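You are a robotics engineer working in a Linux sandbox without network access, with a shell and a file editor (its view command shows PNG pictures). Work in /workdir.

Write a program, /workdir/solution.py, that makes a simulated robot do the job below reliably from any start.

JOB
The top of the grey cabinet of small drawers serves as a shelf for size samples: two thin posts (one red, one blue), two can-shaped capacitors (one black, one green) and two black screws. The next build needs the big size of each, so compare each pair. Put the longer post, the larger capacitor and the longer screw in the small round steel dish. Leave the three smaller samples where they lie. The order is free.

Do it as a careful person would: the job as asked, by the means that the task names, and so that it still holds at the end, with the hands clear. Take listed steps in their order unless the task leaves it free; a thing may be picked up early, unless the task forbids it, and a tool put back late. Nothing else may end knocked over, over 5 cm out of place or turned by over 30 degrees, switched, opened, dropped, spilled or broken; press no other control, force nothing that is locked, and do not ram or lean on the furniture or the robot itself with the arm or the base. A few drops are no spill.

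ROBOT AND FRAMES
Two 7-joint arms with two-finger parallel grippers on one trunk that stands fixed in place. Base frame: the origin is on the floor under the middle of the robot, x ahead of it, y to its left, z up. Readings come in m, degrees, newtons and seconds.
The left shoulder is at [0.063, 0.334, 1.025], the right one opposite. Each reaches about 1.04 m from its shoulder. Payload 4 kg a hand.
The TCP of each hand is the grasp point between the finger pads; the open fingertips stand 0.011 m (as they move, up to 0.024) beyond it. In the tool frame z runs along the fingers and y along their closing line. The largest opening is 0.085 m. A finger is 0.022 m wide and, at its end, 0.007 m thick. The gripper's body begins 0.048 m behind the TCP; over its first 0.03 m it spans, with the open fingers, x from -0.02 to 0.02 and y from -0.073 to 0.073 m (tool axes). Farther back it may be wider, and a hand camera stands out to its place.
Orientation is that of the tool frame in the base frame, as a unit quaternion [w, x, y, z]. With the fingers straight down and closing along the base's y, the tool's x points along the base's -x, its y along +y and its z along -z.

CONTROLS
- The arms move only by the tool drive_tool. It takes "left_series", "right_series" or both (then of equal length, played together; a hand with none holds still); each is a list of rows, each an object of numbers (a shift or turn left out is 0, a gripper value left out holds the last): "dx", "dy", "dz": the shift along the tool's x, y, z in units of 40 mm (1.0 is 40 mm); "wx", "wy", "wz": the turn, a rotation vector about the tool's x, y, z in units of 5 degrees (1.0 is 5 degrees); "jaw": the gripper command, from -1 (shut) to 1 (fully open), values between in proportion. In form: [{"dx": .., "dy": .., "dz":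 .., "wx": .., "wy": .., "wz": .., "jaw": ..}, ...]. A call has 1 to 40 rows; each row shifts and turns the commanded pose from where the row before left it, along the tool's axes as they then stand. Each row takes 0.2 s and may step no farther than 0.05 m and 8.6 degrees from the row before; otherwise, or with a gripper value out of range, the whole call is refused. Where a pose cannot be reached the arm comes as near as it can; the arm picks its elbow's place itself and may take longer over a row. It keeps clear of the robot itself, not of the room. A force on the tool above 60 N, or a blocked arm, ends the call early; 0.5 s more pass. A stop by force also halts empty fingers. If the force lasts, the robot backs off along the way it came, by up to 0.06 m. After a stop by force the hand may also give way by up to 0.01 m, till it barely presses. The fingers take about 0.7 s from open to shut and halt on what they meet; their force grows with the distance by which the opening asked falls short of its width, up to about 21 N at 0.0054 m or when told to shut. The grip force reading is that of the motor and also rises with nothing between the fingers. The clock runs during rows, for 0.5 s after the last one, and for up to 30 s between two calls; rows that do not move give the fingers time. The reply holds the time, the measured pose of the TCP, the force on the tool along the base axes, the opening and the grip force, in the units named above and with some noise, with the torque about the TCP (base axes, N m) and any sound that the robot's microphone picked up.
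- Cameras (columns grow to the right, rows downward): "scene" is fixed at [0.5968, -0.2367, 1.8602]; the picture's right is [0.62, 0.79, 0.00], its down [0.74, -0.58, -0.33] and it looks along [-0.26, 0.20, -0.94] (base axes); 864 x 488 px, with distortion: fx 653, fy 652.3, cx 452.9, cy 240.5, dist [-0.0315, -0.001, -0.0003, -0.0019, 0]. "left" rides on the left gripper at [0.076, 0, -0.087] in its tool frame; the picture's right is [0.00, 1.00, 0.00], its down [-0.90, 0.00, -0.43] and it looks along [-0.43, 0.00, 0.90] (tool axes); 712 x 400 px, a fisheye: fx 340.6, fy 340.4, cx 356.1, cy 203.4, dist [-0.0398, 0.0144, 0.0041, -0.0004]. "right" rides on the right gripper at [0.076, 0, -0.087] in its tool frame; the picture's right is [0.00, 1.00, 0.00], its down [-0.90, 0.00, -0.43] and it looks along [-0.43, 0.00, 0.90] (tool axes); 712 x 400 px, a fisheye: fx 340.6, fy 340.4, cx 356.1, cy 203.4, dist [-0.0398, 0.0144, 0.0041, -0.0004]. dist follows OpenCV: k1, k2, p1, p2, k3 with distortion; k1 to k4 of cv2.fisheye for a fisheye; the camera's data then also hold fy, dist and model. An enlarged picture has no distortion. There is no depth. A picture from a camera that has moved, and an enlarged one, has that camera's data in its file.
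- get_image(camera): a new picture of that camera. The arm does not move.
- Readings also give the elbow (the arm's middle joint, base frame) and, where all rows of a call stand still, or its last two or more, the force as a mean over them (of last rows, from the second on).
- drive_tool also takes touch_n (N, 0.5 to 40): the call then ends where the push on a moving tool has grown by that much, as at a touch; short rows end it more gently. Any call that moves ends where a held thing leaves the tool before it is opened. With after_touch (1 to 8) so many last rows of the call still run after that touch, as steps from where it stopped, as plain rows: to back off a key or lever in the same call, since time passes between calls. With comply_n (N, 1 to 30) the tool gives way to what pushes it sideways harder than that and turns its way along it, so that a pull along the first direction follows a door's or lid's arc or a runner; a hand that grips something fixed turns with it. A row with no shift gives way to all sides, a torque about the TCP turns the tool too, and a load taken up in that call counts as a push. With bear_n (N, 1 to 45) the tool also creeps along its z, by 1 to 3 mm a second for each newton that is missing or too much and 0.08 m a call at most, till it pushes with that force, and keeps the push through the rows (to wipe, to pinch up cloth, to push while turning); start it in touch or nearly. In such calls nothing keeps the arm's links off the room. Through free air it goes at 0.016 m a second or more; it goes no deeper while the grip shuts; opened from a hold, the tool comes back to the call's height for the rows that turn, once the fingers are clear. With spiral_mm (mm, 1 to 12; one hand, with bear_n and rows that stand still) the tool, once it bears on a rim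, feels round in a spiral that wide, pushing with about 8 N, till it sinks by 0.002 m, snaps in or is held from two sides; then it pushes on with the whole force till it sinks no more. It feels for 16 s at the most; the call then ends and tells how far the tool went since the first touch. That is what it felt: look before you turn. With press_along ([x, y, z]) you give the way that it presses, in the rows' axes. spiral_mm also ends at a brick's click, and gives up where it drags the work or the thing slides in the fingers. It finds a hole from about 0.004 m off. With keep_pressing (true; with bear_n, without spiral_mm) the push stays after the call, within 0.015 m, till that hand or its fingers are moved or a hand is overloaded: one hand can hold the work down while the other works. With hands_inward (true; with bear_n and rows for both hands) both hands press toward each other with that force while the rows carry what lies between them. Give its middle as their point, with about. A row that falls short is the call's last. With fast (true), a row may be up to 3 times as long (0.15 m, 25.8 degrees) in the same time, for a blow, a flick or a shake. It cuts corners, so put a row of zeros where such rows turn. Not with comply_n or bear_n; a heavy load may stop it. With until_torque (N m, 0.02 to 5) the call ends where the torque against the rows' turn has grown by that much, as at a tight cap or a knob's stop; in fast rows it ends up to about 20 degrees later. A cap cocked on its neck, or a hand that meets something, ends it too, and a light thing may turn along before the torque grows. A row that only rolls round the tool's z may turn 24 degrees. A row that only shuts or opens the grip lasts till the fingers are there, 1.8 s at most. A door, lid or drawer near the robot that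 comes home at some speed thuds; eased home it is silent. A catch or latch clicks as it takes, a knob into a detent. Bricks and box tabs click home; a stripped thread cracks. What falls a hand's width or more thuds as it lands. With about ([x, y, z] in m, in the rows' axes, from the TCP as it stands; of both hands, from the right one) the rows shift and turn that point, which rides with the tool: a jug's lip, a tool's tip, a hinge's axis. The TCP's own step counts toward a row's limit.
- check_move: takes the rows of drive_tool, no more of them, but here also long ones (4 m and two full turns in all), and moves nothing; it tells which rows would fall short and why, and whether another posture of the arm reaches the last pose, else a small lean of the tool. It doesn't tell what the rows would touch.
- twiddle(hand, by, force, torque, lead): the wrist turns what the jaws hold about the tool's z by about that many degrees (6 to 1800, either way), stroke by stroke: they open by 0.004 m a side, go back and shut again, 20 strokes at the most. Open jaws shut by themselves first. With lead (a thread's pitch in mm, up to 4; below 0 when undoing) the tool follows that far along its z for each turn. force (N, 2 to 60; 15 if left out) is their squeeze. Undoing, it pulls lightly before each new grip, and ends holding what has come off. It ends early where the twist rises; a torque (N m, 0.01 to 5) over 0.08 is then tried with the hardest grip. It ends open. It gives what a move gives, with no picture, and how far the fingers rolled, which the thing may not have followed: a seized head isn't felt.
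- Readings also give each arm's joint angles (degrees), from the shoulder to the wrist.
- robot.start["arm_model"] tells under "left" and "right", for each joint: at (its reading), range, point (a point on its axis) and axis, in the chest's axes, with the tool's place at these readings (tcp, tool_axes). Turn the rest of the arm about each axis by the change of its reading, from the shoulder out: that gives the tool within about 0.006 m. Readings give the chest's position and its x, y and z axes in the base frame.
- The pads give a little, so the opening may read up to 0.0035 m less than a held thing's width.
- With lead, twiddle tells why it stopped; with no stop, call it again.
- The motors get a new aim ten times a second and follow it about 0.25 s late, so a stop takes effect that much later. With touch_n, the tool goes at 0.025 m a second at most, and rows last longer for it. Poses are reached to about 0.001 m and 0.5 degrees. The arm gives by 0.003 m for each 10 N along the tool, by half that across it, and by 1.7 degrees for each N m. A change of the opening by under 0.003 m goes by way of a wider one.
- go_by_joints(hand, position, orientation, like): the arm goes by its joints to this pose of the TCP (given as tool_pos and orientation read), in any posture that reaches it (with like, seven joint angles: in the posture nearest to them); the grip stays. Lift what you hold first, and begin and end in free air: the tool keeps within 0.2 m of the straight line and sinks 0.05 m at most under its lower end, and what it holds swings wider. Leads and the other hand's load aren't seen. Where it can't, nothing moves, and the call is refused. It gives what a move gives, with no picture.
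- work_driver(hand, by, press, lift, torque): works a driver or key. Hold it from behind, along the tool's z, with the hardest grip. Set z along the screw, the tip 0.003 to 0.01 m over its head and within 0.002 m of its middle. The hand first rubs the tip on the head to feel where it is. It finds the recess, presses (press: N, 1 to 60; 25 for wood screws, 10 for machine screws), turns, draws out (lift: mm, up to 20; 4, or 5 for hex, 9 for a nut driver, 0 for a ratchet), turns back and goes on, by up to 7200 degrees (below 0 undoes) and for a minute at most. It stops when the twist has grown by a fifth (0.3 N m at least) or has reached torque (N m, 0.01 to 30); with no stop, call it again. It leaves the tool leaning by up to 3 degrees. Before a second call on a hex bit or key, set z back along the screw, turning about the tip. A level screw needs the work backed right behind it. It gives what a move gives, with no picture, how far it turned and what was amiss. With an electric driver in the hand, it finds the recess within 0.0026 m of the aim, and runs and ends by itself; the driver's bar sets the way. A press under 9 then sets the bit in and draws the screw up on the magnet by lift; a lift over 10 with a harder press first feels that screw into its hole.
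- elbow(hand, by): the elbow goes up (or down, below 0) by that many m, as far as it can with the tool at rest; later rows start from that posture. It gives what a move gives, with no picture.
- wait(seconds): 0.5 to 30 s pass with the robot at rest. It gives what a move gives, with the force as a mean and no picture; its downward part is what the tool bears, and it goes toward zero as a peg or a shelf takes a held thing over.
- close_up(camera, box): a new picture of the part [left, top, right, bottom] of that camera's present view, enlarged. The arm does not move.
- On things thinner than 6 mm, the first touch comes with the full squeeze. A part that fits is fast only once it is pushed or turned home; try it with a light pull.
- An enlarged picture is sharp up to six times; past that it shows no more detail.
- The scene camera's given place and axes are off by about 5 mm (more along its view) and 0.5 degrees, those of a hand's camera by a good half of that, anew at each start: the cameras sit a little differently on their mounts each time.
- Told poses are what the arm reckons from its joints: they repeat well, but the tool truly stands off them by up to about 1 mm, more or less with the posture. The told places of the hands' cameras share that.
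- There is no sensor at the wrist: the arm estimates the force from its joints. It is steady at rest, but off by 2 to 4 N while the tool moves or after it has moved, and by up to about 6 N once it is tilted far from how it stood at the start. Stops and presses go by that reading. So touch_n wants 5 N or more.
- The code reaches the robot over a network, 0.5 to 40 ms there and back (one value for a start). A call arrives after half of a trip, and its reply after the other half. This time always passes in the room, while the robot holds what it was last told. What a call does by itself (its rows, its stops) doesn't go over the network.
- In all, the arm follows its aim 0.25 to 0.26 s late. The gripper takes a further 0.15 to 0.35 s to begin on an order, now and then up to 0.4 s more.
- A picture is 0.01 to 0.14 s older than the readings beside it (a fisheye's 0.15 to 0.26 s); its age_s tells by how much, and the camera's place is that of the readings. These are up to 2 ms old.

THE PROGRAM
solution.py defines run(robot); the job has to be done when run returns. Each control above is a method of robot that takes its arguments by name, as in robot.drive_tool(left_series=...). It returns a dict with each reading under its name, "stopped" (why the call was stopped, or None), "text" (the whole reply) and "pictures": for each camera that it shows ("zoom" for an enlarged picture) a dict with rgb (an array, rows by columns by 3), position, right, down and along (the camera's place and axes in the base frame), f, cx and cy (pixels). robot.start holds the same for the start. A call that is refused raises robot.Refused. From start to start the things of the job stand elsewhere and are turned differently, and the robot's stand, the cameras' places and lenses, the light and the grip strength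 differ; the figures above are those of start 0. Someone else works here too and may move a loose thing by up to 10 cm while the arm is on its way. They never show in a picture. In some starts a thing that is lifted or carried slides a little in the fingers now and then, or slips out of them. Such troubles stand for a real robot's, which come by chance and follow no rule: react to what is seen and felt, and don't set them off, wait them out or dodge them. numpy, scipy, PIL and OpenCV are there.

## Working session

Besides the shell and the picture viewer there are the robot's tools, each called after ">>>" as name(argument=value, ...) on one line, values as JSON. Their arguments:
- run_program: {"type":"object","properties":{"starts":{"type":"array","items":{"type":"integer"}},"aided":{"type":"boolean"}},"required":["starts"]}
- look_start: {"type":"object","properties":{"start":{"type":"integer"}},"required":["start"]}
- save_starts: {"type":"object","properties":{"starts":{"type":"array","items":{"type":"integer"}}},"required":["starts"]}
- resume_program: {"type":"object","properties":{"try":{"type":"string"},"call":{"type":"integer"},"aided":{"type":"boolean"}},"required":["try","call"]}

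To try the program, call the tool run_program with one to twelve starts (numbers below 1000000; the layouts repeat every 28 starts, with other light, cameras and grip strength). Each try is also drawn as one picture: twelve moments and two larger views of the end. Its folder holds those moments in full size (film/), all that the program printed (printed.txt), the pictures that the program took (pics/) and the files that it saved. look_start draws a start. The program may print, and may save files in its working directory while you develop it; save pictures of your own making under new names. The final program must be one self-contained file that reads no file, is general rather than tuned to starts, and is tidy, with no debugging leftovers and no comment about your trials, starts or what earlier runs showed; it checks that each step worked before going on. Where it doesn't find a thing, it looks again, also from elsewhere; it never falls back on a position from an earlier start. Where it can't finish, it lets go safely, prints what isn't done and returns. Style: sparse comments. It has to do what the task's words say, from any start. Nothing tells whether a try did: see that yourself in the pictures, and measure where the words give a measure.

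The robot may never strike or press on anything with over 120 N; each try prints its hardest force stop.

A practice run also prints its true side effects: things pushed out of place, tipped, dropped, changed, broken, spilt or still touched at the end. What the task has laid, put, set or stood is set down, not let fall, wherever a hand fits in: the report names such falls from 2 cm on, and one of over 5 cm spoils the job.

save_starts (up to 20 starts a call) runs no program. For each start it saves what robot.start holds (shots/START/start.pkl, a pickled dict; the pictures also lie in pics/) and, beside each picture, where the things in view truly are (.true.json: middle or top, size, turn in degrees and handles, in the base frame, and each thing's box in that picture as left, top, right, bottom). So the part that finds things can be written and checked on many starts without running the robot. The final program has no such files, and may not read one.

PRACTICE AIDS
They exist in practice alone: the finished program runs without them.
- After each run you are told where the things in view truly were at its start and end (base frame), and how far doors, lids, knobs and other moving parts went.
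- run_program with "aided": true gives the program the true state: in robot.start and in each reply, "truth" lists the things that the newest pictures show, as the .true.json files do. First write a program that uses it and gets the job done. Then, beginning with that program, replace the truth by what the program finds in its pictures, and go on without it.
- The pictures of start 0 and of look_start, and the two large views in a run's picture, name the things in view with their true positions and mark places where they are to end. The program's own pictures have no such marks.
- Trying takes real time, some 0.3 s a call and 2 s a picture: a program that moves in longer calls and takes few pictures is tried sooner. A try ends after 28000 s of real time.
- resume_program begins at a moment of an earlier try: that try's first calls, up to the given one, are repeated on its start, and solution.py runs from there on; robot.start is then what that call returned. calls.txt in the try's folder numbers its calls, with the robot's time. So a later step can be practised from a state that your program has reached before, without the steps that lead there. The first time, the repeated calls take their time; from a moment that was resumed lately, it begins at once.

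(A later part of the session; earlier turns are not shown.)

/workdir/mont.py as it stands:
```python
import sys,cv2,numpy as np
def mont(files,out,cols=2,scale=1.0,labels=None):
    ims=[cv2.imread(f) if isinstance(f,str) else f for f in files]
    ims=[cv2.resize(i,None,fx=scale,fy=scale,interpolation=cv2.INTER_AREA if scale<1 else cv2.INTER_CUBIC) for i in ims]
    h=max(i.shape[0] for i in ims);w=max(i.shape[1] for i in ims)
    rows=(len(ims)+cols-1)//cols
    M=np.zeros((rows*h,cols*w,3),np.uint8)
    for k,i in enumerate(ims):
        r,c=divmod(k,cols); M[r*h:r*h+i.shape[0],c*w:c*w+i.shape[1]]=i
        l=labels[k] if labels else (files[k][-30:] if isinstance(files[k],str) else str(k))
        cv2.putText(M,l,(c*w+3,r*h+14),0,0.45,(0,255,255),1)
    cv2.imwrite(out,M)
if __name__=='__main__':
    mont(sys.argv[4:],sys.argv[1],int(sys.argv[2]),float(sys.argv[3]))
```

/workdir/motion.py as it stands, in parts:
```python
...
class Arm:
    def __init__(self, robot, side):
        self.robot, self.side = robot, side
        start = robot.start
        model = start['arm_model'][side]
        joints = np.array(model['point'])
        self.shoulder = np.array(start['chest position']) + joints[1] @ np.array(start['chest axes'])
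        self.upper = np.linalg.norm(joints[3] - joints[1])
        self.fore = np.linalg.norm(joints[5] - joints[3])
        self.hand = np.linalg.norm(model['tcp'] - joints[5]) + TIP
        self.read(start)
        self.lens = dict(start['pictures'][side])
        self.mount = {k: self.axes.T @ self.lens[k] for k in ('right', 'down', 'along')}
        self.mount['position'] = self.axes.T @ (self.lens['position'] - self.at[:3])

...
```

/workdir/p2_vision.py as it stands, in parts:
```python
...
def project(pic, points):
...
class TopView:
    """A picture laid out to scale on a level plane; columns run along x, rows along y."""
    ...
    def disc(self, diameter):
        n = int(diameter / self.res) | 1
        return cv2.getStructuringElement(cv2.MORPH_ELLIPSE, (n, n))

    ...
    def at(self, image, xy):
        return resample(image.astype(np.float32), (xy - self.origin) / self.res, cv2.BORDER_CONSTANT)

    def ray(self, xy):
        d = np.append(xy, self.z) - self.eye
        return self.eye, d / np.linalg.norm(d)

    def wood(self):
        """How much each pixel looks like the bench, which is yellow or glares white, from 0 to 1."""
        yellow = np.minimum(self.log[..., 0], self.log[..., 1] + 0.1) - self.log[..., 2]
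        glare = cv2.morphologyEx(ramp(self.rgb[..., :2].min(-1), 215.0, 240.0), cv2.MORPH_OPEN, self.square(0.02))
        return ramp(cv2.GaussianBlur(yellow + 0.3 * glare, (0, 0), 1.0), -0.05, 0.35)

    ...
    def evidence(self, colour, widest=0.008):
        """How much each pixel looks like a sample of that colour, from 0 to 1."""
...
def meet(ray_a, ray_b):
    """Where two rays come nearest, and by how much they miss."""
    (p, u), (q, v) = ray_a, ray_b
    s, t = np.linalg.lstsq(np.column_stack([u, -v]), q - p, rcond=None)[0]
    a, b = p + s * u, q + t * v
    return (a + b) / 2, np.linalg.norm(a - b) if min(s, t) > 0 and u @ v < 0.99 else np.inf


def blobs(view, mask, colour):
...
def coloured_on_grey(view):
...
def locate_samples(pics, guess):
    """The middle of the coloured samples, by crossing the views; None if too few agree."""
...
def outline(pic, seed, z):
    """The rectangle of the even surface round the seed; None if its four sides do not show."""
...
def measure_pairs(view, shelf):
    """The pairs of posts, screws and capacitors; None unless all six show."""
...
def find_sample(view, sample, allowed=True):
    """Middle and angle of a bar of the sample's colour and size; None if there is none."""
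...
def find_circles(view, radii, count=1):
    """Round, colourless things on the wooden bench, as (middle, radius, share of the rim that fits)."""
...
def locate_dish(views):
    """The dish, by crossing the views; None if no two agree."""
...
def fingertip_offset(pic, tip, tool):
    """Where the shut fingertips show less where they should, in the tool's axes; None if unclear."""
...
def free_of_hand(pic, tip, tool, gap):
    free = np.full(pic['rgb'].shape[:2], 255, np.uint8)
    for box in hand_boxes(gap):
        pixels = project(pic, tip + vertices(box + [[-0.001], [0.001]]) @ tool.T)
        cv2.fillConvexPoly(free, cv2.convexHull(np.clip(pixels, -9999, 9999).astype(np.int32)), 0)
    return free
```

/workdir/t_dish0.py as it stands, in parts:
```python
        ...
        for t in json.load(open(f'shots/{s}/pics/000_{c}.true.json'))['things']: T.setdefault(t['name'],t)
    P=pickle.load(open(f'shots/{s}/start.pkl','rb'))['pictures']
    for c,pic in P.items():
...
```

```bash
cd /workdir && cat > p3_arm.py <<'EOF'


# ---------------------------------------------------------------- arms

class Arm:
    def __init__(self, robot, side):
        self.robot, self.side = robot, side
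        start = robot.start
        model = start['arm_model'][side]
        joints = np.array(model['point'])
        self.shoulder = np.array(start['chest position']) + joints[1] @ np.array(start['chest axes'])
        self.upper = np.linalg.norm(joints[3] - joints[1])
        self.fore = np.linalg.norm(joints[5] - joints[3])
        self.hand = np.linalg.norm(model['tcp'] - joints[5]) + TIP
        self.at = np.zeros(6)
        self.read(start)
        self.at = self.home = self.unwound(self.at)
        self.lens = start['pictures'][side]
        self.mount = {k: self.axes.T @ self.lens[k] for k in ('right', 'down', 'along')}
        self.eye = self.axes.T @ (self.lens['position'] - self.at[:3])
        self.offset = None

    def read(self, reply):
        w, x, y, z = reply[self.side + '_orientation']
        self.axes = Rotation.from_quat([x, y, z, w]).as_matrix()
        back = -self.axes[:, 2]
        lean = unit(heading(back)) * np.degrees(np.arccos(np.clip(back[2], -1, 1)))
        yaw = self.at[3] + wrap(heading(tilt(lean).T @ self.axes[:, 0]) - self.at[3])
        self.at = np.array([*(reply[self.side + '_tool_pos'] - TIP * back), yaw, *lean])
        self.gap = reply[self.side + '_grip_width']

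    @property
    def holding(self):
        return self.gap > 0.0012

    def twist(self, pose):
        return wrap(pose[3] - heading(pose[:2] - self.shoulder[:2]))

    def unwound(self, pose):
        return np.array([*pose[:3], heading(pose[:2] - self.shoulder[:2]) + self.twist(pose), *pose[4:]])

    def stance(self, xy, z, yaw, lean):
        """The pose with the lowest edge of the pads at (xy, z); with a positive lean the camera is on top."""
        pose = np.array([xy[0], xy[1], z, yaw, *(-unit(yaw) * lean)])
        pose[:3] += np.sign(lean) * PAD * axes(pose)[:, 0]
        return self.unwound(pose)

    def reaches(self, pose):
        """Whether the pose lies within the joints' ranges with the elbow up."""
        z = axes(pose)[:, 2]
        span = pose[:3] - self.hand * z - self.shoulder
        d = np.linalg.norm(span)
        if not 0.3 < d < self.upper + self.fore - 0.012 or abs(self.twist(pose)) > 140:
            return False
        along = (self.upper**2 - self.fore**2 + d * d) / (2 * d)
        side = UP - span * span[2] / d**2
        elbow = span / d * along + side / np.linalg.norm(side) * np.sqrt(self.upper**2 - along**2)
        return (span - elbow) @ z / self.fore > np.cos(np.radians(112))

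    def move(self, *way, step=0.035, gap=None, **options):
        """Go through the poses in straight lines; returns why it was stopped, if it was."""
        rows, here = [], self.at
        for goal in way:
            n = int(max(np.linalg.norm(goal[:3] - here[:3]) / step, np.linalg.norm(goal[3:] - here[3:]) / 7)) + 1
            line = np.linspace(here, goal, n + 1)
            for a, b in zip(line, line[1:]):
                old, new = axes(a), axes(b)
                shift = old.T @ (b[:3] - a[:3] - TIP * (new[:, 2] - old[:, 2])) / 0.04
                turn = Rotation.from_matrix(old.T @ new).as_rotvec(degrees=True) / 5
                rows.append(dict(zip(('dx', 'dy', 'dz', 'wx', 'wy', 'wz'), map(float, (*shift, *turn)))))
            here = goal
        if gap is not None:
            rows = rows or [{}]
            rows[0]['jaw'] = float(np.clip(2 * gap / STROKE - 1, -1, 1))
        if way:
            rows += [{}, {}]
        for k in range(0, len(rows), 40):
            reply = self.robot.drive_tool(**{self.side + '_series': rows[k:k + 40]}, **options)
            self.at = line_pose(self.at, way, k + 40 >= len(rows))
            self.read(reply)
            if reply['stopped']:
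                return reply['stopped']
        return None

    def rise(self, dz):
        return self.move(raised(self.at, dz), step=0.01)

    def feel(self, pose):
        """Creep toward the pose; whether something was touched on the way."""
        return bool(self.move(pose, step=0.002, touch_n=5))

    def look(self, points):
        """An enlarged picture of the points, with the hand's own outline marked."""
        camera = dict(self.lens, position=self.at[:3] + self.axes @ self.eye,
                      **{k: self.axes @ v for k, v in self.mount.items()})
        pixels, size = project(camera, points), np.array(self.lens['rgb'].shape[1::-1])
        low = np.clip(pixels.min(0), 0, size - 60)
        box = [int(v) for v in (*low, *np.clip(pixels.max(0), low + 60, size))]
        pic = dict(self.robot.close_up(camera=self.side, box=box)['pictures']['zoom'])
        if self.offset is not None:
            pic['position'] = pic['position'] - self.axes @ self.offset
        pic['free'] = free_of_hand(pic, self.at[:3], self.axes, self.gap)
        return pic

    def view(self, xy, z, half):
        return TopView(self.look(square(xy, z, half)), xy, z, half, 0.0003 if half < 0.08 else 0.0004)

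    def calibrate(self):
        """Correct the hand camera's place by the shut fingertips."""
        if self.offset is None and not self.holding:
            pic = self.look(self.at[:3] + vertices(np.array([[0.0, -0.022, -0.025], [PAD, 0.022, 0.025]])) @ self.axes.T)
            self.offset = fingertip_offset(pic, self.at[:3], self.axes)
EOF
python3 - <<'EOF'
s=open('/workdir/p3_arm.py').read()
s=s.replace("            self.at = line_pose(self.at, way, k + 40 >= len(rows))\n","")
s=s.replace("""        self.at = np.zeros(6)
        self.read(start)
        self.at = self.home = self.unwound(self.at)
""","""        self.read(start)
        self.home = self.at
""")
s=s.replace("""        yaw = self.at[3] + wrap(heading(tilt(lean).T @ self.axes[:, 0]) - self.at[3])
        self.at = np.array([*(reply[self.side + '_tool_pos'] - TIP * back), yaw, *lean])
""","""        tip = reply[self.side + '_tool_pos'] - TIP * back
        self.at = self.unwound(np.array([*tip, heading(tilt(lean).T @ self.axes[:, 0]), *lean]))
""")
open('/workdir/p3_arm.py','w').write(s)
EOF
cat > p1_head.py <<'EOF'
"""Put the bigger sample of each pair from the cabinet's top into the steel dish."""
from dataclasses import dataclass
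from functools import cached_property
from itertools import combinations, product

import cv2
import numpy as np
from scipy.spatial.transform import Rotation

TIP = 0.0244        # shut fingertips beyond the TCP
STROKE = 0.085
PAD = 0.011         # half the width of a finger
FINGER = 0.007      # its thickness at the end
UP = np.array([0.0, 0.0, 1.0])
# Body, wrist and camera as balls (x, y, z, radius) in the tool's axes, from the shut fingertips.
BALLS = np.array([[0, 0, -0.135, 0.042], [0, 0, -0.18, 0.048], [0, 0, -0.24, 0.05], [0, 0, -0.31, 0.065],
                  [0.072, -0.012, -0.128, 0.028], [0.072, 0.012, -0.128, 0.028]])
# In the order of work: how far from the dish's middle each is laid, so that the fingers fit beside the others.
LANES = {'post': -0.012, 'screw': 0.012, 'capacitor': 0.0}


class Trouble(Exception):
    pass


# ---------------------------------------------------------------- geometry

def heading(v):
    return np.degrees(np.arctan2(v[1], v[0]))


def unit(deg):
    return np.array([np.cos(np.radians(deg)), np.sin(np.radians(deg))])


def basis(deg):
    return np.array([unit(deg), unit(deg + 90)])


def wrap(deg, span=360.0):
    return (deg + span / 2) % span - span / 2


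def apart(a, b):
    return np.linalg.norm(np.asarray(a)[..., :2] - np.asarray(b)[..., :2], axis=-1)


def square(xy, z, half):
    return np.array([[xy[0] + i * half, xy[1] + j * half, z] for i, j in product((-1, 0, 1), repeat=2)])


def box_distance(points, low, high):
    out = np.maximum(low - points, points - high)
    return np.linalg.norm(np.maximum(out, 0), axis=-1) + np.minimum(out.max(-1), 0)


def vertices(box):
    return np.array(list(product(*box.T)))


def tilt(lean):
    return Rotation.from_rotvec(np.radians([-lean[1], lean[0], 0.0])).as_matrix()


def axes(pose):
    """A pose is: fingertip x, y, z, heading of the camera's side, lean of the wrist toward x and y."""
    c, s = unit(pose[3])
    return tilt(pose[4:]) @ np.array([[c, s, 0], [s, -c, 0], [0, 0, -1.0]])


def lowest(pose):
    """The middle of the pads' lowest edge."""
    x = axes(pose)[:, 0]
    return pose[:3] - np.sign(x[2]) * PAD * x


def shifted(pose, xy):
    return pose + [xy[0], xy[1], 0, 0, 0, 0]


def raised(pose, dz):
    return pose + [0, 0, dz, 0, 0, 0]


def at_height(pose, z):
    return raised(pose, z - pose[2])


def shortfall(gap):
    """How far the fingertips fall back as they open."""
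    return 0.057 - np.sqrt(0.057**2 - (gap / 2 - 0.005)**2)


def hand_boxes(gap, inner=None):
    """Pads, fingers and links as (low, high) from the shut fingertips; with inner, all they sweep in closing to it."""
    g, i = gap / 2, (gap if inner is None else inner) / 2
    right = np.array([((-PAD, i, -0.04), (PAD, g + FINGER, 0)),
                      ((-0.007, i, -0.04), (0.007, g + 0.0135, -0.003)),
                      ((-0.011, i, -0.06), (0.011, g + 0.02, -0.03)),
                      ((-0.014, i, -0.09), (0.014, g + 0.045, -0.045)),
                      ((-0.02, 0.002, -0.11), (0.02, 0.073, -0.065))]) - [0, 0, shortfall(gap)]
    return np.concatenate([right, np.sort(right * [1, -1, 1], axis=1)])


def hand_balls(pose, gap):
    """The whole hand as balls in the base frame: middles and radii."""
    points = np.concatenate([BALLS[:, :3], *map(vertices, hand_boxes(gap))])
    return pose[:3] + points @ axes(pose).T, np.pad(BALLS[:, 3], (0, len(points) - len(BALLS)))


@dataclass(eq=False)
class Sample:
    colour: str
    length: float
    width: float
    xy: np.ndarray
    angle: float
    place: str = 'shelf'
    name: str = 'sample'

    def spine(self):
        return self.xy + np.outer(np.linspace(-0.5, 0.5, 13) * (self.length - self.width / 2), unit(self.angle))

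    def distance(self, xy):
        half = np.array([self.length, self.width]) / 2
        return box_distance((xy - self.xy) @ basis(self.angle).T, -half, half)


@dataclass
class Shelf:
    """The cabinet's top; its own axes run across and along it."""
    xy: np.ndarray
    half: np.ndarray
    angle: float
    z: float

    def local(self, xy):
        return (xy - self.xy) @ basis(self.angle).T

    def world(self, across, along):
        return self.xy + np.array([across, along]) @ basis(self.angle)

    def inset(self, xy):
        return -box_distance(self.local(xy), -self.half, self.half)

    def distance(self, points):
        p, half = np.column_stack([self.local(points[:, :2]), points[:, 2]]), self.half
        return box_distance(p, [-half[0] - 0.015, -half[1], 0.0], [*half, self.z])   # the handles stand out in front


@dataclass
class Dish:
    xy: np.ndarray
    radius: float
    rim: float


@dataclass
class Grip:
    pose: np.ndarray
    lean: float
    width: float
    gap: float
    room: float = 0.0


EOF
cat > p4_job.py <<'EOF'


# ---------------------------------------------------------------- the job

class Job:
    def __init__(self, robot):
        self.robot = robot
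        self.left, self.right = Arm(robot, 'left'), Arm(robot, 'right')
        self.samples, self.wanted, self.felt = [], [], {}
        self.shelf = self.dish = None

    def level(self, place):
        """The height of a surface: as felt, else as seen."""
        floor = self.felt.get('dish', self.dish.rim - 0.35 * self.dish.radius)
        return self.felt.get(place, {'shelf': self.shelf.z, 'dish': floor, 'bench': floor - 0.004}[place])

    @property
    def out(self):
        """The way along the shelf toward the dish."""
        return self.side * unit(self.shelf.angle + 90)

    @property
    def across(self):
        return unit(self.shelf.angle)

    @property
    def yaw(self):
        return heading(-self.out)

    def beyond(self, across, distance):
        """A place past the shelf's end on the side of the dish."""
        return self.shelf.world(across, self.side * (self.shelf.half[1] + distance))

    def others(self, sample):
        return [s for s in self.samples if s is not sample and s.place == sample.place]

    # ---- getting about

    def clearance(self, pose, gap):
        points, radii = hand_balls(pose, gap)
        return np.min(self.shelf.distance(points) - radii)

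    def travel(self, arm, goal, gap=None, height=0.09):
        """Up, over and down, at least that high above the bench, and over the cabinet if it is in the way."""
        z = max(arm.at[2], goal[2], self.level('bench') + height)
        room = [self.clearance(p, max(arm.gap, gap or 0)) for p in np.linspace(at_height(arm.at, z), at_height(goal, z), 25)]
        if min(room) < max(0.002, min(room[0], room[-1], 0.018) - 0.002):
            z = max(z, self.shelf.z + 0.06)
        self.drive(arm, at_height(arm.at, z), at_height(goal, z), goal, gap=gap)

    def drive(self, arm, *way, **options):
        stopped = arm.move(*way, **options)
        if stopped and arm.holding:
            raise Trouble(f'the {arm.side} arm was {stopped}')

    def park(self, arm):
        aside = 0.15 * np.sign(arm.shoulder[1])
        pose = arm.stance(arm.shoulder[:2] + [0.28, aside], self.shelf.z + 0.1, self.yaw if arm is self.main else 0, 0)
        if np.linalg.norm(pose[:3] - arm.at[:3]) > 0.02:
            self.travel(arm, pose, gap=0)

    def watch(self, arm, xy, z, half, height, aside=0.0):
        """Take the hand to where the square shows ahead of the fingers."""
        for back, inward, lean in product((0.015, 0.04, 0.08, 0.13, 0.2), (0, 0.05, 0.1), (25, 35, 45, 10)):
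            spot = xy + (half + back) * self.out + (aside - inward) * self.across
            pose = arm.stance(spot, z + height, self.yaw, lean)
            if arm.reaches(pose) and self.clearance(pose, 0) > 0.012:
                self.travel(arm, pose, gap=None if self.load else 0)
                arm.calibrate()
                return True
        return False

    # ---- finding the shelf, the samples and the dish

    def get_bearings(self):
        pics = list(self.robot.start['pictures'].values())
        for ahead, aside in ((0.08, 0.06), (-0.03, 0.14), (0.14, 0.0), (0.0, 0.0)):
            self.dish = locate_dish([TopView(pic, (0.55, 0.0), 0.75, 0.6, 0.002) for pic in pics])
            seed = locate_samples(pics, self.dish.rim) if self.dish else None
            if seed is not None:
                self.side = 1 if self.dish.xy[1] > seed[1] else -1
                self.main, self.helper = (self.left, self.right)[::self.side]
                self.shelf = Shelf(seed[:2], np.array([0.15, 0.3]), 0.0, seed[2])
                if self.survey_shelf(seed) and self.survey_dish():
                    return
            for arm in (self.left, self.right):
                goal = shifted(arm.home, (ahead, aside * np.sign(arm.shoulder[1])))
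                arm.move(at_height(arm.at, goal[2]), goal, gap=0)
            pics = [self.robot.get_image(camera=c)['pictures'][c] for c in ('scene', 'left', 'right')]
        raise Trouble('the six samples and the dish could not be made out')

    def overview(self, xy, points):
        pose = self.helper.stance(xy - 0.06 * self.across, self.shelf.z + 0.145, self.shelf.angle, 12)
        self.travel(self.helper, pose, gap=0)
        self.helper.calibrate()
        return self.helper.look(points)

    def survey_shelf(self, seed):
        """Outline the shelf, measure the samples from two places and pick the bigger of each pair."""
        self.park(self.main)
        wide = self.overview(seed[:2], square(seed, seed[2], 0.3))
        shelf = outline(wide, seed, seed[2])
        if not shelf:
            return False
        self.shelf, sightings = shelf, []
        corners = [[*shelf.world(*c), shelf.z] for c in vertices(np.array([-shelf.half - 0.01, shelf.half + 0.01]))]
        for across, along in ((0, 0.05), (0, -0.05), (0.04, 0), (-0.04, 0.1), (-0.04, -0.1)):
            pic = self.overview(shelf.world(across, self.side * along), corners)
            view = TopView(pic, shelf.xy, shelf.z + 0.003, shelf.half[1], 0.0004)
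            pairs = measure_pairs(view, shelf)
            if pairs:
                sightings.append([(s, view.ray(s.xy)) for pair in pairs.values() for s in pair])
            if len(sightings) == 2:
                break
        else:
            return False
        z = np.median([meet(a, b)[0][2] - s.width / 2 for (s, a), (_, b) in zip(*sightings)])
        self.shelf = outline(wide, seed, z) or Shelf(shelf.xy, shelf.half, shelf.angle, z)
        for s, (eye, way) in sightings[1]:
            scale = (eye[2] - z - s.width / 2) / (eye[2] - view.z)
            s.xy, s.length, s.width = eye[:2] + scale * (s.xy - eye[:2]), scale * s.length, scale * s.width
        self.samples = [s for s, _ in sightings[1]]
        self.wanted = [pairs[name][1] for name in LANES]
        for name, (small, big) in pairs.items():
            big.name = name
            print(f'{name}: {big.colour} {1000 * big.length:.0f} mm against {small.colour} {1000 * small.length:.0f} mm')
        self.park(self.helper)
        return True

    def survey_dish(self):
        views = []
        for aside in (0.06, -0.06, 0.0, -0.12):
            if self.watch(self.main, self.dish.xy, self.dish.rim, 0.07, 0.14, aside):
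                pic = self.main.look(square(self.dish.xy, self.dish.rim, 0.14))
                views.append(TopView(pic, self.dish.xy, self.dish.rim, 0.16, 0.0007))
            dish = locate_dish(views)
            if dish:
                self.dish = dish
                return True
        return False

    def see_dish(self, half=0.07):
        """Bring the dish's place up to date from where the hand is."""
        dish = self.dish
        view = TopView(self.main.look(square(dish.xy, dish.rim, half)), dish.xy, dish.rim, half, 0.0006)
        found = [xy for xy, radius, _ in find_circles(view, [dish.radius]) if abs(radius - dish.radius) < 0.004]
        if found:
            for s in self.samples:
                if s.place == 'dish':
                    s.xy = s.xy + found[0] - dish.xy
            dish.xy = found[0]
        return bool(found)

    def find_dish(self):
        for half, height, aside in ((0.06, 0.08, 0), (0.15, 0.16, 0), (0.15, 0.2, -0.08), (0.2, 0.28, 0.06)):
            if self.watch(self.main, self.dish.xy, self.dish.rim, half, height, aside) and self.see_dish(half + 0.04):
                return
        raise Trouble('the dish is not to be seen')

    # ---- finding a sample again

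    def allowed(self, view, sample, place):
        """Where in the view the sample may be taken to lie."""
        from_dish = apart(view.grid, self.dish.xy) - self.dish.radius
        if place == 'dish':
            return from_dish < -0.003
        if place == 'bench':
            on_wood = cv2.dilate(cv2.blur(view.wood(), view.square(0.01).shape), view.square(0.024)) > 0.7
            return on_wood & (from_dish > 0) & (self.shelf.inset(view.grid) < 0.002)
        alike = [s for s in self.samples if s is not sample and s.colour == sample.colour and s.place == place]
        return np.all([self.shelf.inset(view.grid) > 0] + [s.distance(view.grid) > 0.002 for s in alike], 0)

    def sight(self, arm, sample, place, xy, half):
        """Look for the sample from where the hand is; the view if it is there."""
        view = arm.view(xy, self.level(place) + sample.width / 2, half)
        found = find_sample(view, sample, self.allowed(view, sample, place))
        if found:
            sample.xy, sample.angle, sample.place = *found, place
        return view if found else None

    def inspect(self, arm, sample, aside=0.0):
        """A close look at the sample's last known place; the view if it is there."""
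        place = sample.place
        xy = self.dish.xy if place == 'dish' else sample.xy
        if not self.watch(arm, xy, self.level(place), 0.04, 0.045 if place == 'shelf' else 0.09, aside):
            return None
        if place != 'shelf' and apart(xy, self.dish.xy) < 0.1 and not self.see_dish() and place == 'dish':
            self.find_dish()
        return self.sight(arm, sample, place, self.dish.xy if place == 'dish' else xy, 0.045 if place == 'dish' else 0.07)

    def search(self, sample):
        """Go over the shelf, the dish and the bench, the likeliest places first."""
        shelf, last, level = self.shelf, sample.xy, self.level(sample.place)
        spots = [('shelf', shelf.world(0, v)) for v in np.linspace(-1, 1, 3) * (shelf.half[1] - 0.08)]
        spots += [('bench', self.beyond(u, d)) for u in (-0.09, 0.07, 0.2) for d in (0.08, 0.24, 0.4)]
        spots += [('bench', shelf.world(-shelf.half[0] - 0.06, self.side * v)) for v in (0.14, -0.02)]
        spots += [('dish', self.dish.xy)]
        spots.sort(key=lambda spot: apart(spot[1], last) + 0.5 * abs(self.level(spot[0]) - level))
        for aside, (place, xy) in product((0.0, -0.07), spots):
            height = 0.1 if place == 'shelf' else 0.28
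            if place == 'dish':
                sample.place = place
            elif not (self.watch(self.main, xy, self.level(place), 0.1, height, aside)
                      and self.sight(self.main, sample, place, xy, 0.115)):
                continue
            view = self.inspect(self.main, sample, aside / 2) or self.inspect(self.main, sample, 0.03)
            if view:
                return view
        sample.place = 'unknown'
        raise Trouble(f'the {sample.name} is not to be seen')

    # ---- picking up

    def obstacles(self, sample, view):
        """What lies round the sample, as rows of x, y, z, radius."""
        z, rows = self.level(sample.place), [np.zeros((0, 4))]
        for s in self.others(sample):
            if apart(s.xy, sample.xy) < 0.06 and s.place == 'shelf':
                found = find_sample(view, s, s.distance(view.grid) < 0.006)
                if found and apart(found[0], s.xy) < 0.006:
                    s.xy, s.angle = found
            rows.append(np.column_stack([s.spine(), np.tile([z + s.width / 2, s.width / 2 + 0.0005], (13, 1))]))
        if sample.place == 'bench':
            rim = self.dish.xy + self.dish.radius * unit(np.arange(0, 360, 4)).T
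            rows.append(np.column_stack([rim, np.tile([self.dish.rim, 0.001], (len(rim), 1))]))
            clutter = cv2.morphologyEx(((view.wood() < 0.3) & view.seen).astype(np.uint8), cv2.MORPH_OPEN, view.square(0.003))
            points = view.grid[::12, ::12][clutter[::12, ::12] > 0]
            points = points[(sample.distance(points) > 0.005) & (self.shelf.inset(points) < -0.006)
                            & (apart(points, self.dish.xy) > self.dish.radius + 0.008)]
            rows += [np.column_stack([points, np.tile([z + h, 0.002], (len(points), 1))]) for h in (0.003, 0.015, 0.03)]
        return np.concatenate(rows)

    def grips(self, arm, sample):
        """Ways to take the sample, across it or by its ends, with how awkward each is."""
        z, reach = self.level(sample.place), sample.length / 2 - 0.004
        kinds = [(0, sample.width, margin, along, 4 * (0.02 - margin) / 0.02 + 2 * abs(along) / reach)
                 for margin in (0.02, 0.011, 0.006) for along in np.linspace(-reach, reach, 5)]
        kinds += [(skew, sample.width, 0.02, 0, 4) for skew in (-20, 20)]
        kinds += [(90, sample.length, margin, 0, 7 - 200 * margin) for margin in (0.016, 0.008)]
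        for (turn, width, margin, along, cost), flip, lean in product(kinds, (0, 180), (25, 35, 45, 10, -10, -25, -35)):
            yaw = sample.angle + turn + flip
            heel = min(0.006, 0.001 / np.tan(np.radians(abs(lean)))) * np.sign(lean)
            pose = arm.stance(sample.xy + along * unit(sample.angle) - heel * unit(yaw), z, yaw, lean)
            cost += abs(lean - (10 if turn == 90 else 26)) / 16 + abs(wrap(yaw - self.yaw)) / 60
            yield cost, Grip(pose, lean, width, width + margin)

    def plan(self, arm, sample, obstacles):
        """The plainest grip that leaves room round the fingers, else the one with the most; None if out of reach."""
        best, least = None, np.inf
        for cost, grip in sorted(self.grips(arm, sample), key=lambda g: g[0]):
            if cost >= least:
                break
            if not (arm.reaches(grip.pose) and arm.reaches(raised(grip.pose, 0.03))):
                continue
            if sample.place == 'bench' and self.clearance(grip.pose, grip.gap) < 0.003:
                continue
            points = (obstacles[:, :3] - grip.pose[:3]) @ axes(grip.pose)
            room = [box_distance(points, *box) for box in hand_boxes(grip.gap, grip.width)]
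            room += [np.linalg.norm(points - ball[:3], axis=1) - ball[3] for ball in BALLS]
            grip.room = np.min(room - obstacles[:, 3], initial=0.004)
            cost += 1000 * (0.004 - grip.room) + 3000 * max(0, 0.0015 - grip.room)
            if cost < least:
                best, least = grip, cost
        return best

    def drift(self, arm, sample, grip):
        """How far the sample now lies from where it was, along the closing line; None if it has been moved."""
        xy, angle = sample.xy, sample.angle
        if not self.sight(arm, sample, sample.place, xy, 0.04):
            return None
        along, drift = basis(grip.pose[3]) @ (sample.xy - xy)
        stayed = abs(along) < 0.007 and abs(drift) < 0.005 and abs(wrap(sample.angle - angle, 180)) < 12
        return drift * unit(grip.pose[3] + 90) if stayed else None

    def pick(self, arm, sample, grip, checked):
        """Feel down round the sample, shut and lift; whether it is held."""
        pose, lift = grip.pose, 0.025 if sample.place == 'shelf' else 0.045
        self.travel(arm, raised(pose, 0.025 if sample.place == 'shelf' else 0.09), gap=grip.gap)
        if sample.place == 'bench' and arm.move(raised(pose, 0.03), step=0.005, touch_n=10):
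            arm.rise(0.04)
            return False
        drift = self.drift(arm, sample, grip) if checked else np.zeros(2)
        if drift is None or np.linalg.norm(arm.at[:2] - pose[:2]) > 0.008:
            return False
        pose = shifted(pose, drift)
        arm.move(raised(pose, 0.008 if sample.place in self.felt else 0.016), step=0.008)
        if not arm.feel(raised(pose, -0.022)) or (checked and self.drift(arm, sample, grip) is None):
            arm.rise(lift)
            return False
        surface = lowest(arm.at)[2] + shortfall(grip.gap) + 0.0007
        arm.move(raised(arm.at, 0.0007 + shortfall(grip.gap) - shortfall(grip.width)))
        arm.move(gap=0)
        self.load = (arm, sample, arm.at)
        sample.hold = basis(arm.at[3]) @ (sample.xy - lowest(arm.at)[:2])
        if arm.gap > grip.width + 0.005:
            self.let_go(arm, grip.gap)
            return False
        arm.rise(lift)
        if arm.holding:
            self.felt[sample.place] = min(surface, self.felt.get(sample.place, np.inf))
        return arm.holding

    # ---- carrying and setting down

    def let_go(self, arm, gap=None):
        arm.move(gap=gap or arm.gap + 0.005)
        self.load = None
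        arm.rise(0.035)

    def set_down(self, arm, pose):
        self.travel(arm, raised(pose, 0.025), height=0.04)
        arm.feel(raised(pose, -0.015))
        arm.rise(0.001)
        self.let_go(arm)

    def bring_nearer(self, sample):
        """Lay what the helper holds on a free spot of the shelf that the main arm reaches."""
        arm, shelf = self.helper, self.shelf
        spots = [shelf.world(u, self.side * v) for v in (0.0, 0.04, -0.04, 0.08, -0.08) for u in (-0.035, 0.0, 0.035)]
        for xy in spots:
            pose = shifted(self.load[2], xy - sample.xy)
            if arm.reaches(raised(pose, 0.03)) and all(s.distance(xy) > 0.04 for s in self.others(sample)):
                break
        else:
            raise Trouble(f'no free spot on the shelf for the {sample.name}')
        self.set_down(arm, pose)
        sample.xy = xy

    def leave_shelf(self, sample, lean):
        """Carry low along a free lane, then down to the bench clear of the cabinet and of the dish."""
        arm, shelf = self.main, self.shelf
        start = lowest(arm.at)[:2]
        u, v = shelf.local(start)

        def lane(across):
            return [start, shelf.world(across, v + 0.03 * self.side), self.beyond(across, 0.04)]

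        def cost(across):
            points = np.concatenate([np.linspace(a, b, 30) for a, b in zip(lane(across), lane(across)[1:])])
            return 0.1 * abs(across - u) - min([0.02] + [s.distance(points).min() for s in self.others(sample)])

        _, entry, end = lane(min(np.linspace(-1, 1, 9) * (shelf.half[0] - 0.035), key=cost))
        spots = sorted((self.beyond(a, d) for a in (-0.02, -0.06, 0.03) for d in (0.13, 0.17, 0.21, 0.26)),
                       key=lambda xy: apart(xy, self.beyond(-0.02, 0.17)))
        spot = next((xy for xy in spots if apart(xy, self.dish.xy) > 0.09), spots[0])
        end, middle, low = (arm.stance(xy, z, self.yaw, lean) for xy, z in (
            (end, shelf.z + 0.025), (0.3 * end + 0.7 * spot, shelf.z), (spot, self.dish.rim + 0.03)))
        lift = 0.025 if np.abs(end[3:] - arm.at[3:]).max() > 45 else 0
        self.drive(arm, raised(shifted(arm.at, entry - start), lift), raised(end, lift), middle, low, step=0.04)

    def put_in_dish(self, sample, grip):
        arm, dish = self.main, self.dish
        lean = np.clip(abs(grip.lean), 25, 45)
        if sample.place == 'shelf':
            self.leave_shelf(sample, lean)
        aim = -0.7 * sample.hold[0] * unit(self.yaw) + (grip.width < sample.length) * LANES[sample.name] * self.across
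        for _ in range(6):
            if arm.holding:
                self.travel(arm, arm.stance(dish.xy + aim, dish.rim + 0.025, self.yaw, lean), height=0.04)
            if not arm.holding:
                return
            before = dish.xy
            if not self.see_dish():
                self.find_dish()
            if apart(before, dish.xy) > 0.01 or lowest(arm.at)[2] > dish.rim + 0.035:
                continue
            pose = arm.stance(dish.xy + aim, self.level('dish'), self.yaw, lean)
            crowded = 'dish' in self.felt and not LANES[sample.name]
            self.drive(arm, at_height(pose, arm.at[2]), raised(pose, 0.018), step=0.012)
            touched = arm.feel(raised(pose, 0.005 if crowded else -0.022))
            if not arm.holding:
                return
            before = dish.xy
            if (touched or crowded) and self.see_dish() and apart(before, dish.xy) < 0.012:
                if touched:
                    self.felt['dish'] = min(lowest(arm.at)[2] + 0.0007, self.felt.get('dish', np.inf))
                    arm.rise(0.001)
                self.let_go(arm)
                sample.place, sample.xy = 'dish', dish.xy + aim
                return
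            arm.rise(0.04)
        raise Trouble(f'the {sample.name} could not be set down in the dish')

    def note_slip(self, arm, sample):
        """Take the sample to lie under the hand, unless that is still near where it was picked up."""
        print(f'the {sample.name} left the fingers')
        self.load, tip = None, lowest(arm.at)
        if tip[2] < self.shelf.z - 0.02:
            sample.place, sample.xy = 'dish' if apart(tip, self.dish.xy) < self.dish.radius else 'bench', tip[:2]
        if tip[2] < self.level(sample.place) + 0.02:
            arm.rise(0.03)

    def fetch(self, sample):
        """Work on the sample until it is seen in the dish."""
        misses = 0
        for _ in range(14):
            before = sample.xy
            view = self.inspect(self.main, sample) or self.search(sample)
            if sample.place == 'dish':
                return
            misses = 0 if apart(before, sample.xy) > 0.005 else misses
            obstacles = self.obstacles(sample, view)
            arm, grip = self.main, self.plan(self.main, sample, obstacles)
            if sample.place == 'shelf' and (not grip or grip.room < 0):
                other = self.plan(self.helper, sample, obstacles)
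                if other and (not grip or other.room > grip.room + 0.002):
                    arm, grip = self.helper, other
                    self.park(self.main)
            if not grip:
                raise Trouble(f'no hand gets at the {sample.name}')
            if not self.pick(arm, sample, grip, checked=misses < 2):
                misses += 1
            elif arm is self.main:
                self.put_in_dish(sample, grip)
            else:
                self.bring_nearer(sample)
            if self.load:
                self.note_slip(arm, sample)
            self.park(self.helper)
        raise Trouble(f'the {sample.name} could not be brought to the dish')

    def withdraw(self):
        """Put back what a hand still holds, and park both."""
        if self.load and self.load[0].holding:
            self.set_down(self.load[0], self.load[2])
        self.load = None
        if self.shelf:
            self.park(self.helper)
            self.park(self.main)

    def missing(self):
        """The wanted samples that do not show in the dish."""
        self.find_dish()
        left = [s for s in self.wanted if not self.sight(self.main, s, 'dish', self.dish.xy, 0.045)]
        return [s for s in left if s.place != 'dish' or not self.inspect(self.main, s, -0.03)]


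def run(robot):
    job, undone = Job(robot), list(LANES)

    def attempt(step, *arguments):
        try:
            return step(*arguments)
        except (Trouble, robot.Refused) as trouble:
            print(trouble)
            if step != job.withdraw:
                attempt(job.withdraw)

    attempt(job.get_bearings)
    todo = job.wanted
    for _ in range(2):
        for sample in todo:
            attempt(job.fetch, sample)
        if todo:
            left = attempt(job.missing)
            todo = todo if left is None else left
            undone = [s.name for s in todo]
    attempt(job.withdraw)
    print('not done: no bigger ' + ', '.join(undone) + ' seen in the dish' if undone else 'all three are in the dish')
EOF
python3 - <<'EOF'
s=open('p4_job.py').read()
s=s.replace("        self.shelf = self.dish = None\n","        self.shelf = self.dish = self.load = None\n")
open('p4_job.py','w').write(s)
EOF
cat p2_vision.py | sed -n '/^def locate_samples/,/^def find_circles/p'
```

```text
def locate_samples(pics, guess):
    """The middle of the coloured samples, by crossing the views; None if too few agree."""
    views = [TopView(pic, (0.55, 0.0), guess, 0.6, 0.0012) for pic in pics]
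    rays = [(s.colour, view.ray(s.xy)) for view in views for s in coloured_on_grey(view)]
    found = [(c, *meet(a, b)) for (c, a), (d, b) in combinations(rays, 2) if c == d]
    found = [(c, p) for c, p, miss in found if miss < 0.025]
    groups = [[(c, q) for c, q in found if abs(q[2] - p[2]) < 0.025 and apart(p, q) < 0.35] for _, p in found]
    return np.median([p for _, p in max(groups, key=len)], 0) if groups else None


def outline(pic, seed, z):
    """The rectangle of the even surface round the seed; None if its four sides do not show."""
    view = TopView(pic, seed, z, 0.36, 0.001)
    even = np.log(cv2.medianBlur(view.rgb, 35).astype(np.float32) + 10)
    ways, radii = unit(np.arange(0, 360, 0.5)).T, np.arange(0.02, 0.36, 0.001)
    fan = seed[:2] + ways[:, None] * radii[:, None]
    rays = view.at(even, fan)
    jump = np.abs(rays[:, 4:] - rays[:, :-4]).max(-1)
    first = np.minimum((jump > 0.09).argmax(1), jump.shape[1] - 8)
    hit = first + np.array([row[k:k + 8].argmax() for row, k in zip(jump, first)]) + 2
    points = (ways * radii[hit, None])[(first > 0) & (view.at(view.seen, fan)[np.arange(len(hit)), hit + 1] > 0.9)]
    fits = []
    for angle in np.arange(-45, 45, 0.5):
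        sides, counts = [], []
        for d in (points @ np.vstack([basis(angle), -basis(angle)]).T).T:
            votes = np.convolve(np.histogram(d, 360, (0, 0.36))[0], [1, 2, 2, 2, 1], 'same') / 2
            sides.append((votes.argmax() + 0.5) / 1000)
            counts.append(votes.max())
        fits.append((sum(counts), min(counts), angle, np.array(sides)))
    _, weakest, angle, sides = max(fits, key=lambda fit: fit[0])
    if weakest < 12:
        return None
    return Shelf(seed[:2] + (sides[:2] - sides[2:]) / 2 @ basis(angle), (sides[:2] + sides[2:]) / 2, angle, z)


def measure_pairs(view, shelf):
    """The pairs of posts, screws and capacitors; None unless all six show."""
    inside = shelf.inset(view.grid) > 0.009
    masks = {c: (view.evidence(c) > 0.4) & inside for c in ('red', 'green', 'blue')}
    shade = cv2.dilate(np.any(list(masks.values()), 0).astype(np.uint8), view.disc(0.016)) > 0
    masks['black'] = (view.evidence('black', 0.016) > 0.5) & inside & ~shade
    found = {}
    for colour, mask in masks.items():
        mask = cv2.morphologyEx(mask.astype(np.uint8), cv2.MORPH_CLOSE, view.disc(0.006))
        found[colour] = [s for s in blobs(view, mask, colour) if s.width > 0.002 and s.length > 0.006]
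    if [len(found[c]) for c in masks] != [1, 1, 1, 3]:
        print('DBG',[(x.colour,x.xy.round(3),round(x.length,4),round(x.width,4)) for v in found.values() for x in v])
        return None
    black = sorted(found['black'], key=lambda s: s.width)
    return {'post': found['red'] + found['blue'], 'screw': black[:2], 'capacitor': black[2:] + found['green']}


def find_sample(view, sample, allowed=True):
    """Middle and angle of a bar of the sample's colour and size; None if there is none."""
    mark = (view.evidence(sample.colour, sample.width + 0.006) * allowed).astype(np.float32)
    half = np.array([sample.length, sample.width]) / 2
    n = int((half[0] + 0.006) / view.res)
    cells = np.stack(np.meshgrid(*[np.arange(-n, n + 1) * view.res] * 2), -1)
    angles, scores = np.arange(0, 180, 7.5), []
    for angle in angles:
        out = box_distance(cells @ basis(angle).T, -half, half)
        body, ring = out < 0, (out > 0.001) & (out < 0.004)
        scores.append(cv2.filter2D(mark, -1, body / body.sum() - ring / ring.sum()))
    score, best = np.max(scores, 0), np.argmax(scores, 0)
    for _ in range(8):
        peak = np.unravel_index(score.argmax(), score.shape)
        if score[peak] < 0.4:
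            break
        fit = fit_bar(view, mark, view.grid[peak], angles[best[peak]], half)
        if fit:
            return fit
        score[apart(view.grid, view.grid[peak]) < half[0]] = 0
    return None


def fit_bar(view, mark, xy, angle, half):
    u = np.arange(-half[0] - 0.012, half[0] + 0.012, 0.00025)
    v = np.arange(-half[1] - 0.0015, half[1] + 0.0016, 0.00025)
    cells = np.stack(np.meshgrid(u, v), -1)
    for _ in range(3):
        patch = view.at(mark, xy + cells @ basis(angle))
        solid = (patch.sum(0) * 0.00025 > 0.6 * half[1]).astype(np.uint8)[None]
        runs = cv2.connectedComponents(cv2.morphologyEx(solid, cv2.MORPH_CLOSE, np.ones((1, 17))))[1][0]
        if not runs.any():
            return None
        run = runs == np.bincount(runs)[1:].argmax() + 1
        if run.sum() < 12:
            return None
        weight = patch[:, run].sum(0) + 1e-6
        slope, offset = np.polyfit(u[run], v @ patch[:, run] / weight, 1, w=np.sqrt(weight))
        middle = u[run].mean()
        xy = xy + np.array([middle, offset + slope * middle]) @ basis(angle)
        angle += np.degrees(np.arctan(slope))
    return (xy, angle) if abs(np.ptp(u[run]) - 2 * half[0]) < 0.0025 + 0.25 * half[0] else None


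def find_circles(view, radii, count=1):
```

```bash
cd /workdir && python3 - <<'EOF'
s=open('p2_vision.py').read()
a=s.index("def locate_samples("); b=s.index("def outline(")
s=s[:a]+'''def locate_samples(pics, bench):
    """A point among the coloured samples, by crossing the views; None if no two agree."""
    views = [TopView(pic, (0.55, 0.0), bench + 0.25, 0.6, 0.0012) for pic in pics]
    rays = [(s.colour, view.ray(s.xy)) for view in views for s in coloured_on_grey(view)]
    found = [meet(a, b) for (c, a), (d, b) in combinations(rays, 2) if c == d]
    found = [p for p, miss in found if miss < 0.025 and p[2] > bench + 0.08]
    groups = [[q for q in found if abs(q[2] - p[2]) < 0.025 and apart(p, q) < 0.35] for p in found]
    return np.median(max(groups, key=len), 0) if groups else None


'''+s[b:]
s=s.replace('''    if weakest < 12:
        return None
    return Shelf(seed[:2] + (sides[:2] - sides[2:]) / 2 @ basis(angle), (sides[:2] + sides[2:]) / 2, angle, z)
''','''    half = (sides[:2] + sides[2:]) / 2
    if weakest < 12 or not 0.04 < half[0] < half[1]:
        return None
    return Shelf(seed[:2] + (sides[:2] - sides[2:]) / 2 @ basis(angle), half, angle, z)
''')
a=s.index("def measure_pairs("); b=s.index("def find_sample(")
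s=s[:a]+'''def measure_pairs(view, shelf):
    """The posts, screws and capacitors, each pair as (smaller, bigger); None unless all six show."""
    inside = shelf.inset(view.grid) > 0.009
    masks = {c: (view.evidence(c) > 0.4) & inside for c in ('red', 'green', 'blue')}
    coloured = cv2.dilate(np.any(list(masks.values()), 0).astype(np.uint8), view.disc(0.008)) > 0
    masks['black'] = (view.evidence('black', 0.016) > 0.5) & inside & ~coloured
    found = {}
    for colour, mask in masks.items():
        mask = cv2.morphologyEx(mask.astype(np.uint8), cv2.MORPH_CLOSE, view.disc(0.0045))
        found[colour] = [s for s in blobs(view, mask, colour) if s.width > 0.002 and s.length > 0.006]
    shadows = [s for s in found['black'] if any(c.distance(s.xy) < 0.009 for c in found['green'])]
    if len(found['black']) > 3:
        found['black'] = [s for s in found['black'] if s not in shadows]
    if [len(found[c]) for c in masks] != [1, 1, 1, 3]:
        return None
    black = sorted(found['black'], key=lambda s: s.width)
    pairs = {'post': found['red'] + found['blue'], 'screw': black[:2], 'capacitor': black[2:] + found['green']}
    return {name: sorted(pair, key=lambda s: s.length * (s.width**2 if name == 'capacitor' else 1))
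            for name, pair in pairs.items()}


'''+s[b:]
s=s.replace('''    return (xy, angle) if abs(np.ptp(u[run]) - 2 * half[0]) < 0.0025 + 0.25 * half[0] else None
''','''    length, slant = np.ptp(u[run]), apart(xy, view.eye) / (view.eye[2] - view.z)
    ends = xy + np.outer((-1, 1), unit(angle)) * (length / 2 + 0.0015)
    fits = abs(length - 2 * half[0]) < 0.0025 + 0.25 * half[0] + slant * half[1]
    return (xy, angle) if fits and view.at(view.seen, ends[None]).min() > 0.5 else None
''')
open('p2_vision.py','w').write(s)

s=open('p1_head.py').read()
s=s.replace('''    room: float = 0.0

''','''    room: float = 0.0


@dataclass
class Load:
    """What a hand holds: the pose in which it was taken, and how far its middle lies ahead of the pads."""
    arm: object
    pose: np.ndarray
    ahead: float

''')
open('p1_head.py','w').write(s)
s=open('p4_job.py').read()
s=s.replace('''        self.load = (arm, sample, arm.at)
        sample.hold = basis(arm.at[3]) @ (sample.xy - lowest(arm.at)[:2])
''','''        self.load = Load(arm, arm.at, unit(arm.at[3]) @ (sample.xy - lowest(arm.at)[:2]))
''')
s=s.replace("self.load[2]","self.load.pose").replace("self.load[0]","self.load.arm").replace("sample.hold[0]","self.load.ahead")
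open('p4_job.py','w').write(s)
EOF
cat > dev_tail.py <<'EOF'


import pickle as _pk, time as _tm, traceback as _tb
_LOG, _DATA, _T = [], [], {}
def _f(x):
    if isinstance(x, np.ndarray): return str(np.round(x, 4).tolist()) if x.size < 8 else 'arr'
    if isinstance(x, (float, np.floating)): return '%.4f' % x
    if isinstance(x, Sample): return f'<{x.name} {x.place} {_f(x.xy)} {wrap(x.angle, 180):.0f}>'
    if isinstance(x, Arm): return x.side
    if isinstance(x, Grip): return f'<grip {_f(x.pose)} w{x.width:.4f} gap{x.gap:.4f} room{x.room:.4f}>'
    if isinstance(x, TopView): return 'view'
    if isinstance(x, (list, tuple)): return '[' + ' '.join(map(_f, x)) + ']'
    return str(x)[:150]
def _wrap(cls, name, after=None):
    f = getattr(cls, name)
    def g(self, *a, **k):
        try:
            r = f(self, *a, **k)
        except Exception as e:
            _LOG.append(f'{name} {_f(a)} RAISED {e!r}'); raise
        _LOG.append(after(self, a, k, r) if after else f'{name} {_f(a)} -> {_f(r)}')
        return r
    setattr(cls, name, g)
_read = Arm.read
def _rd(self, reply):
    self.reply = reply; _read(self, reply)
Arm.read = _rd
def _mv(s, a, k, r):
    e = np.round((s.at - a[-1]) * [1e3, 1e3, 1e3, 1, 1, 1], 1).tolist() if a else ''
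    R = s.reply; snd = [l for l in R['text'].split('\n') if 'sound' in l or 'heard' in l]
    return f"  {s.side[0]} t{R['time_s']} at {np.round(s.at, 3).tolist()} err {e} gap {s.gap} F {R[s.side + '_force']} {(r or '')[:90]} {snd or ''}"
_wrap(Arm, 'move', _mv)
def _lk(s, a, k, r):
    _DATA.append(dict(pic={q: v for q, v in r.items() if q not in ('rgb', 'free')}, at=s.at, axes=s.axes, gap=s.gap, side=s.side,
                      png=cv2.imencode('.png', r['rgb'])[1]))
    return f'  look #{len(_DATA) - 1}'
_wrap(Arm, 'look', _lk)
_wrap(Job, 'survey_shelf', lambda s, a, k, r: f'survey_shelf {_f(a)} {r} {s.shelf} ' + ' '.join(f'{x.colour}{_f(x.xy)}{x.length:.4f}x{x.width:.4f}' for x in s.samples))
_wrap(Job, 'survey_dish', lambda s, a, k, r: f'survey_dish {r} {s.dish} offsets {s.main.offset} {s.helper.offset}')
_wrap(Job, 'see_dish', lambda s, a, k, r: f'see_dish {r} {_f(s.dish.xy)}')
_wrap(Job, 'pick', lambda s, a, k, r: f'pick {_f(a[1])} -> {r} felt ' + str({q: round(float(v), 4) for q, v in s.felt.items()}))
for _n in ('sight', 'search', 'plan', 'put_in_dish', 'bring_nearer', 'note_slip', 'fetch', 'missing', 'find_dish'):
    _wrap(Job, _n)
_run = run
def run(robot):
    t = _tm.process_time()
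    try:
        _run(robot)
    except Exception:
        print(_tb.format_exc()[-600:])
    finally:
        _LOG.append('cpu %.0f' % (_tm.process_time() - t))
        open('log.txt', 'w').write('\n'.join(_LOG) + '\n')
        _pk.dump(_DATA, open('looks.pkl', 'wb'))
EOF
cat > build.sh <<'EOF'
#!/bin/sh
cd /workdir
cat p1_head.py p2_vision.py p3_arm.py p4_job.py > clean.py
if [ "$1" = final ]; then cp clean.py solution.py; else cat clean.py dev_tail.py > solution.py; fi
python3 -c "import solution" && wc -l clean.py
EOF
chmod +x build.sh; cp solution.py aided_exp.py; ./build.sh; python3 -m pyflakes clean.py 2>&1 | head; python3 t_close.py -s | grep -e None -e "('red'" -e DBG
```

```text
1049 clean.py
python3.13: No module named pyflakes
   [('red', 20.0, 4.6, 2.3), ('blue', 37.2, 6.2, 2.7), ('black', 11.6, 3.3, 1.9), ('black', 32.8, 3.1, 2.1), ('black', 14.3, 7.3, 2.2), ('green', 21.6, 10.5, 1.9)]
   [('red', 20.0, 4.5, 1.0), ('blue', 36.0, 6.2, 1.3), ('black', 11.2, 2.7, 2.2), ('black', 32.0, 3.0, 1.7), ('black', 14.4, 6.8, 0.2), ('green', 22.0, 10.4, 0.9)]
   [('red', 19.9, 3.8, 3.0), ('blue', 36.7, 5.8, 3.1), ('black', 11.2, 3.1, 1.6), ('black', 32.4, 3.2, 1.6), ('black', 14.3, 7.1, 2.9), ('green', 22.0, 9.7, 1.1)]
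   [('red', 20.4, 4.6, 3.1), ('blue', 37.2, 6.2, 3.6), ('black', 11.9, 3.2, 1.8), ('black', 33.2, 3.0, 1.6), ('black', 14.4, 7.2, 3.3), ('green', 22.1, 10.4, 1.6)]
   hover long standoff None 0.20
   [('red', 20.0, 4.9, 2.4), ('blue', 35.9, 5.5, 1.4), ('black', 11.2, 3.1, 5.5), ('black', 32.0, 2.8, 3.8), ('black', 14.2, 6.9, 2.4), ('green', 22.0, 9.8, 3.3)]
   hover long standoff None 0.24
   [('red', 20.0, 4.1, 3.6), ('blue', 36.9, 5.9, 3.8), ('black', 11.6, 3.2, 2.7), ('black', 32.8, 3.0, 2.6), ('black', 14.4, 7.2, 3.5), ('green', 22.2, 10.9, 2.3)]
```

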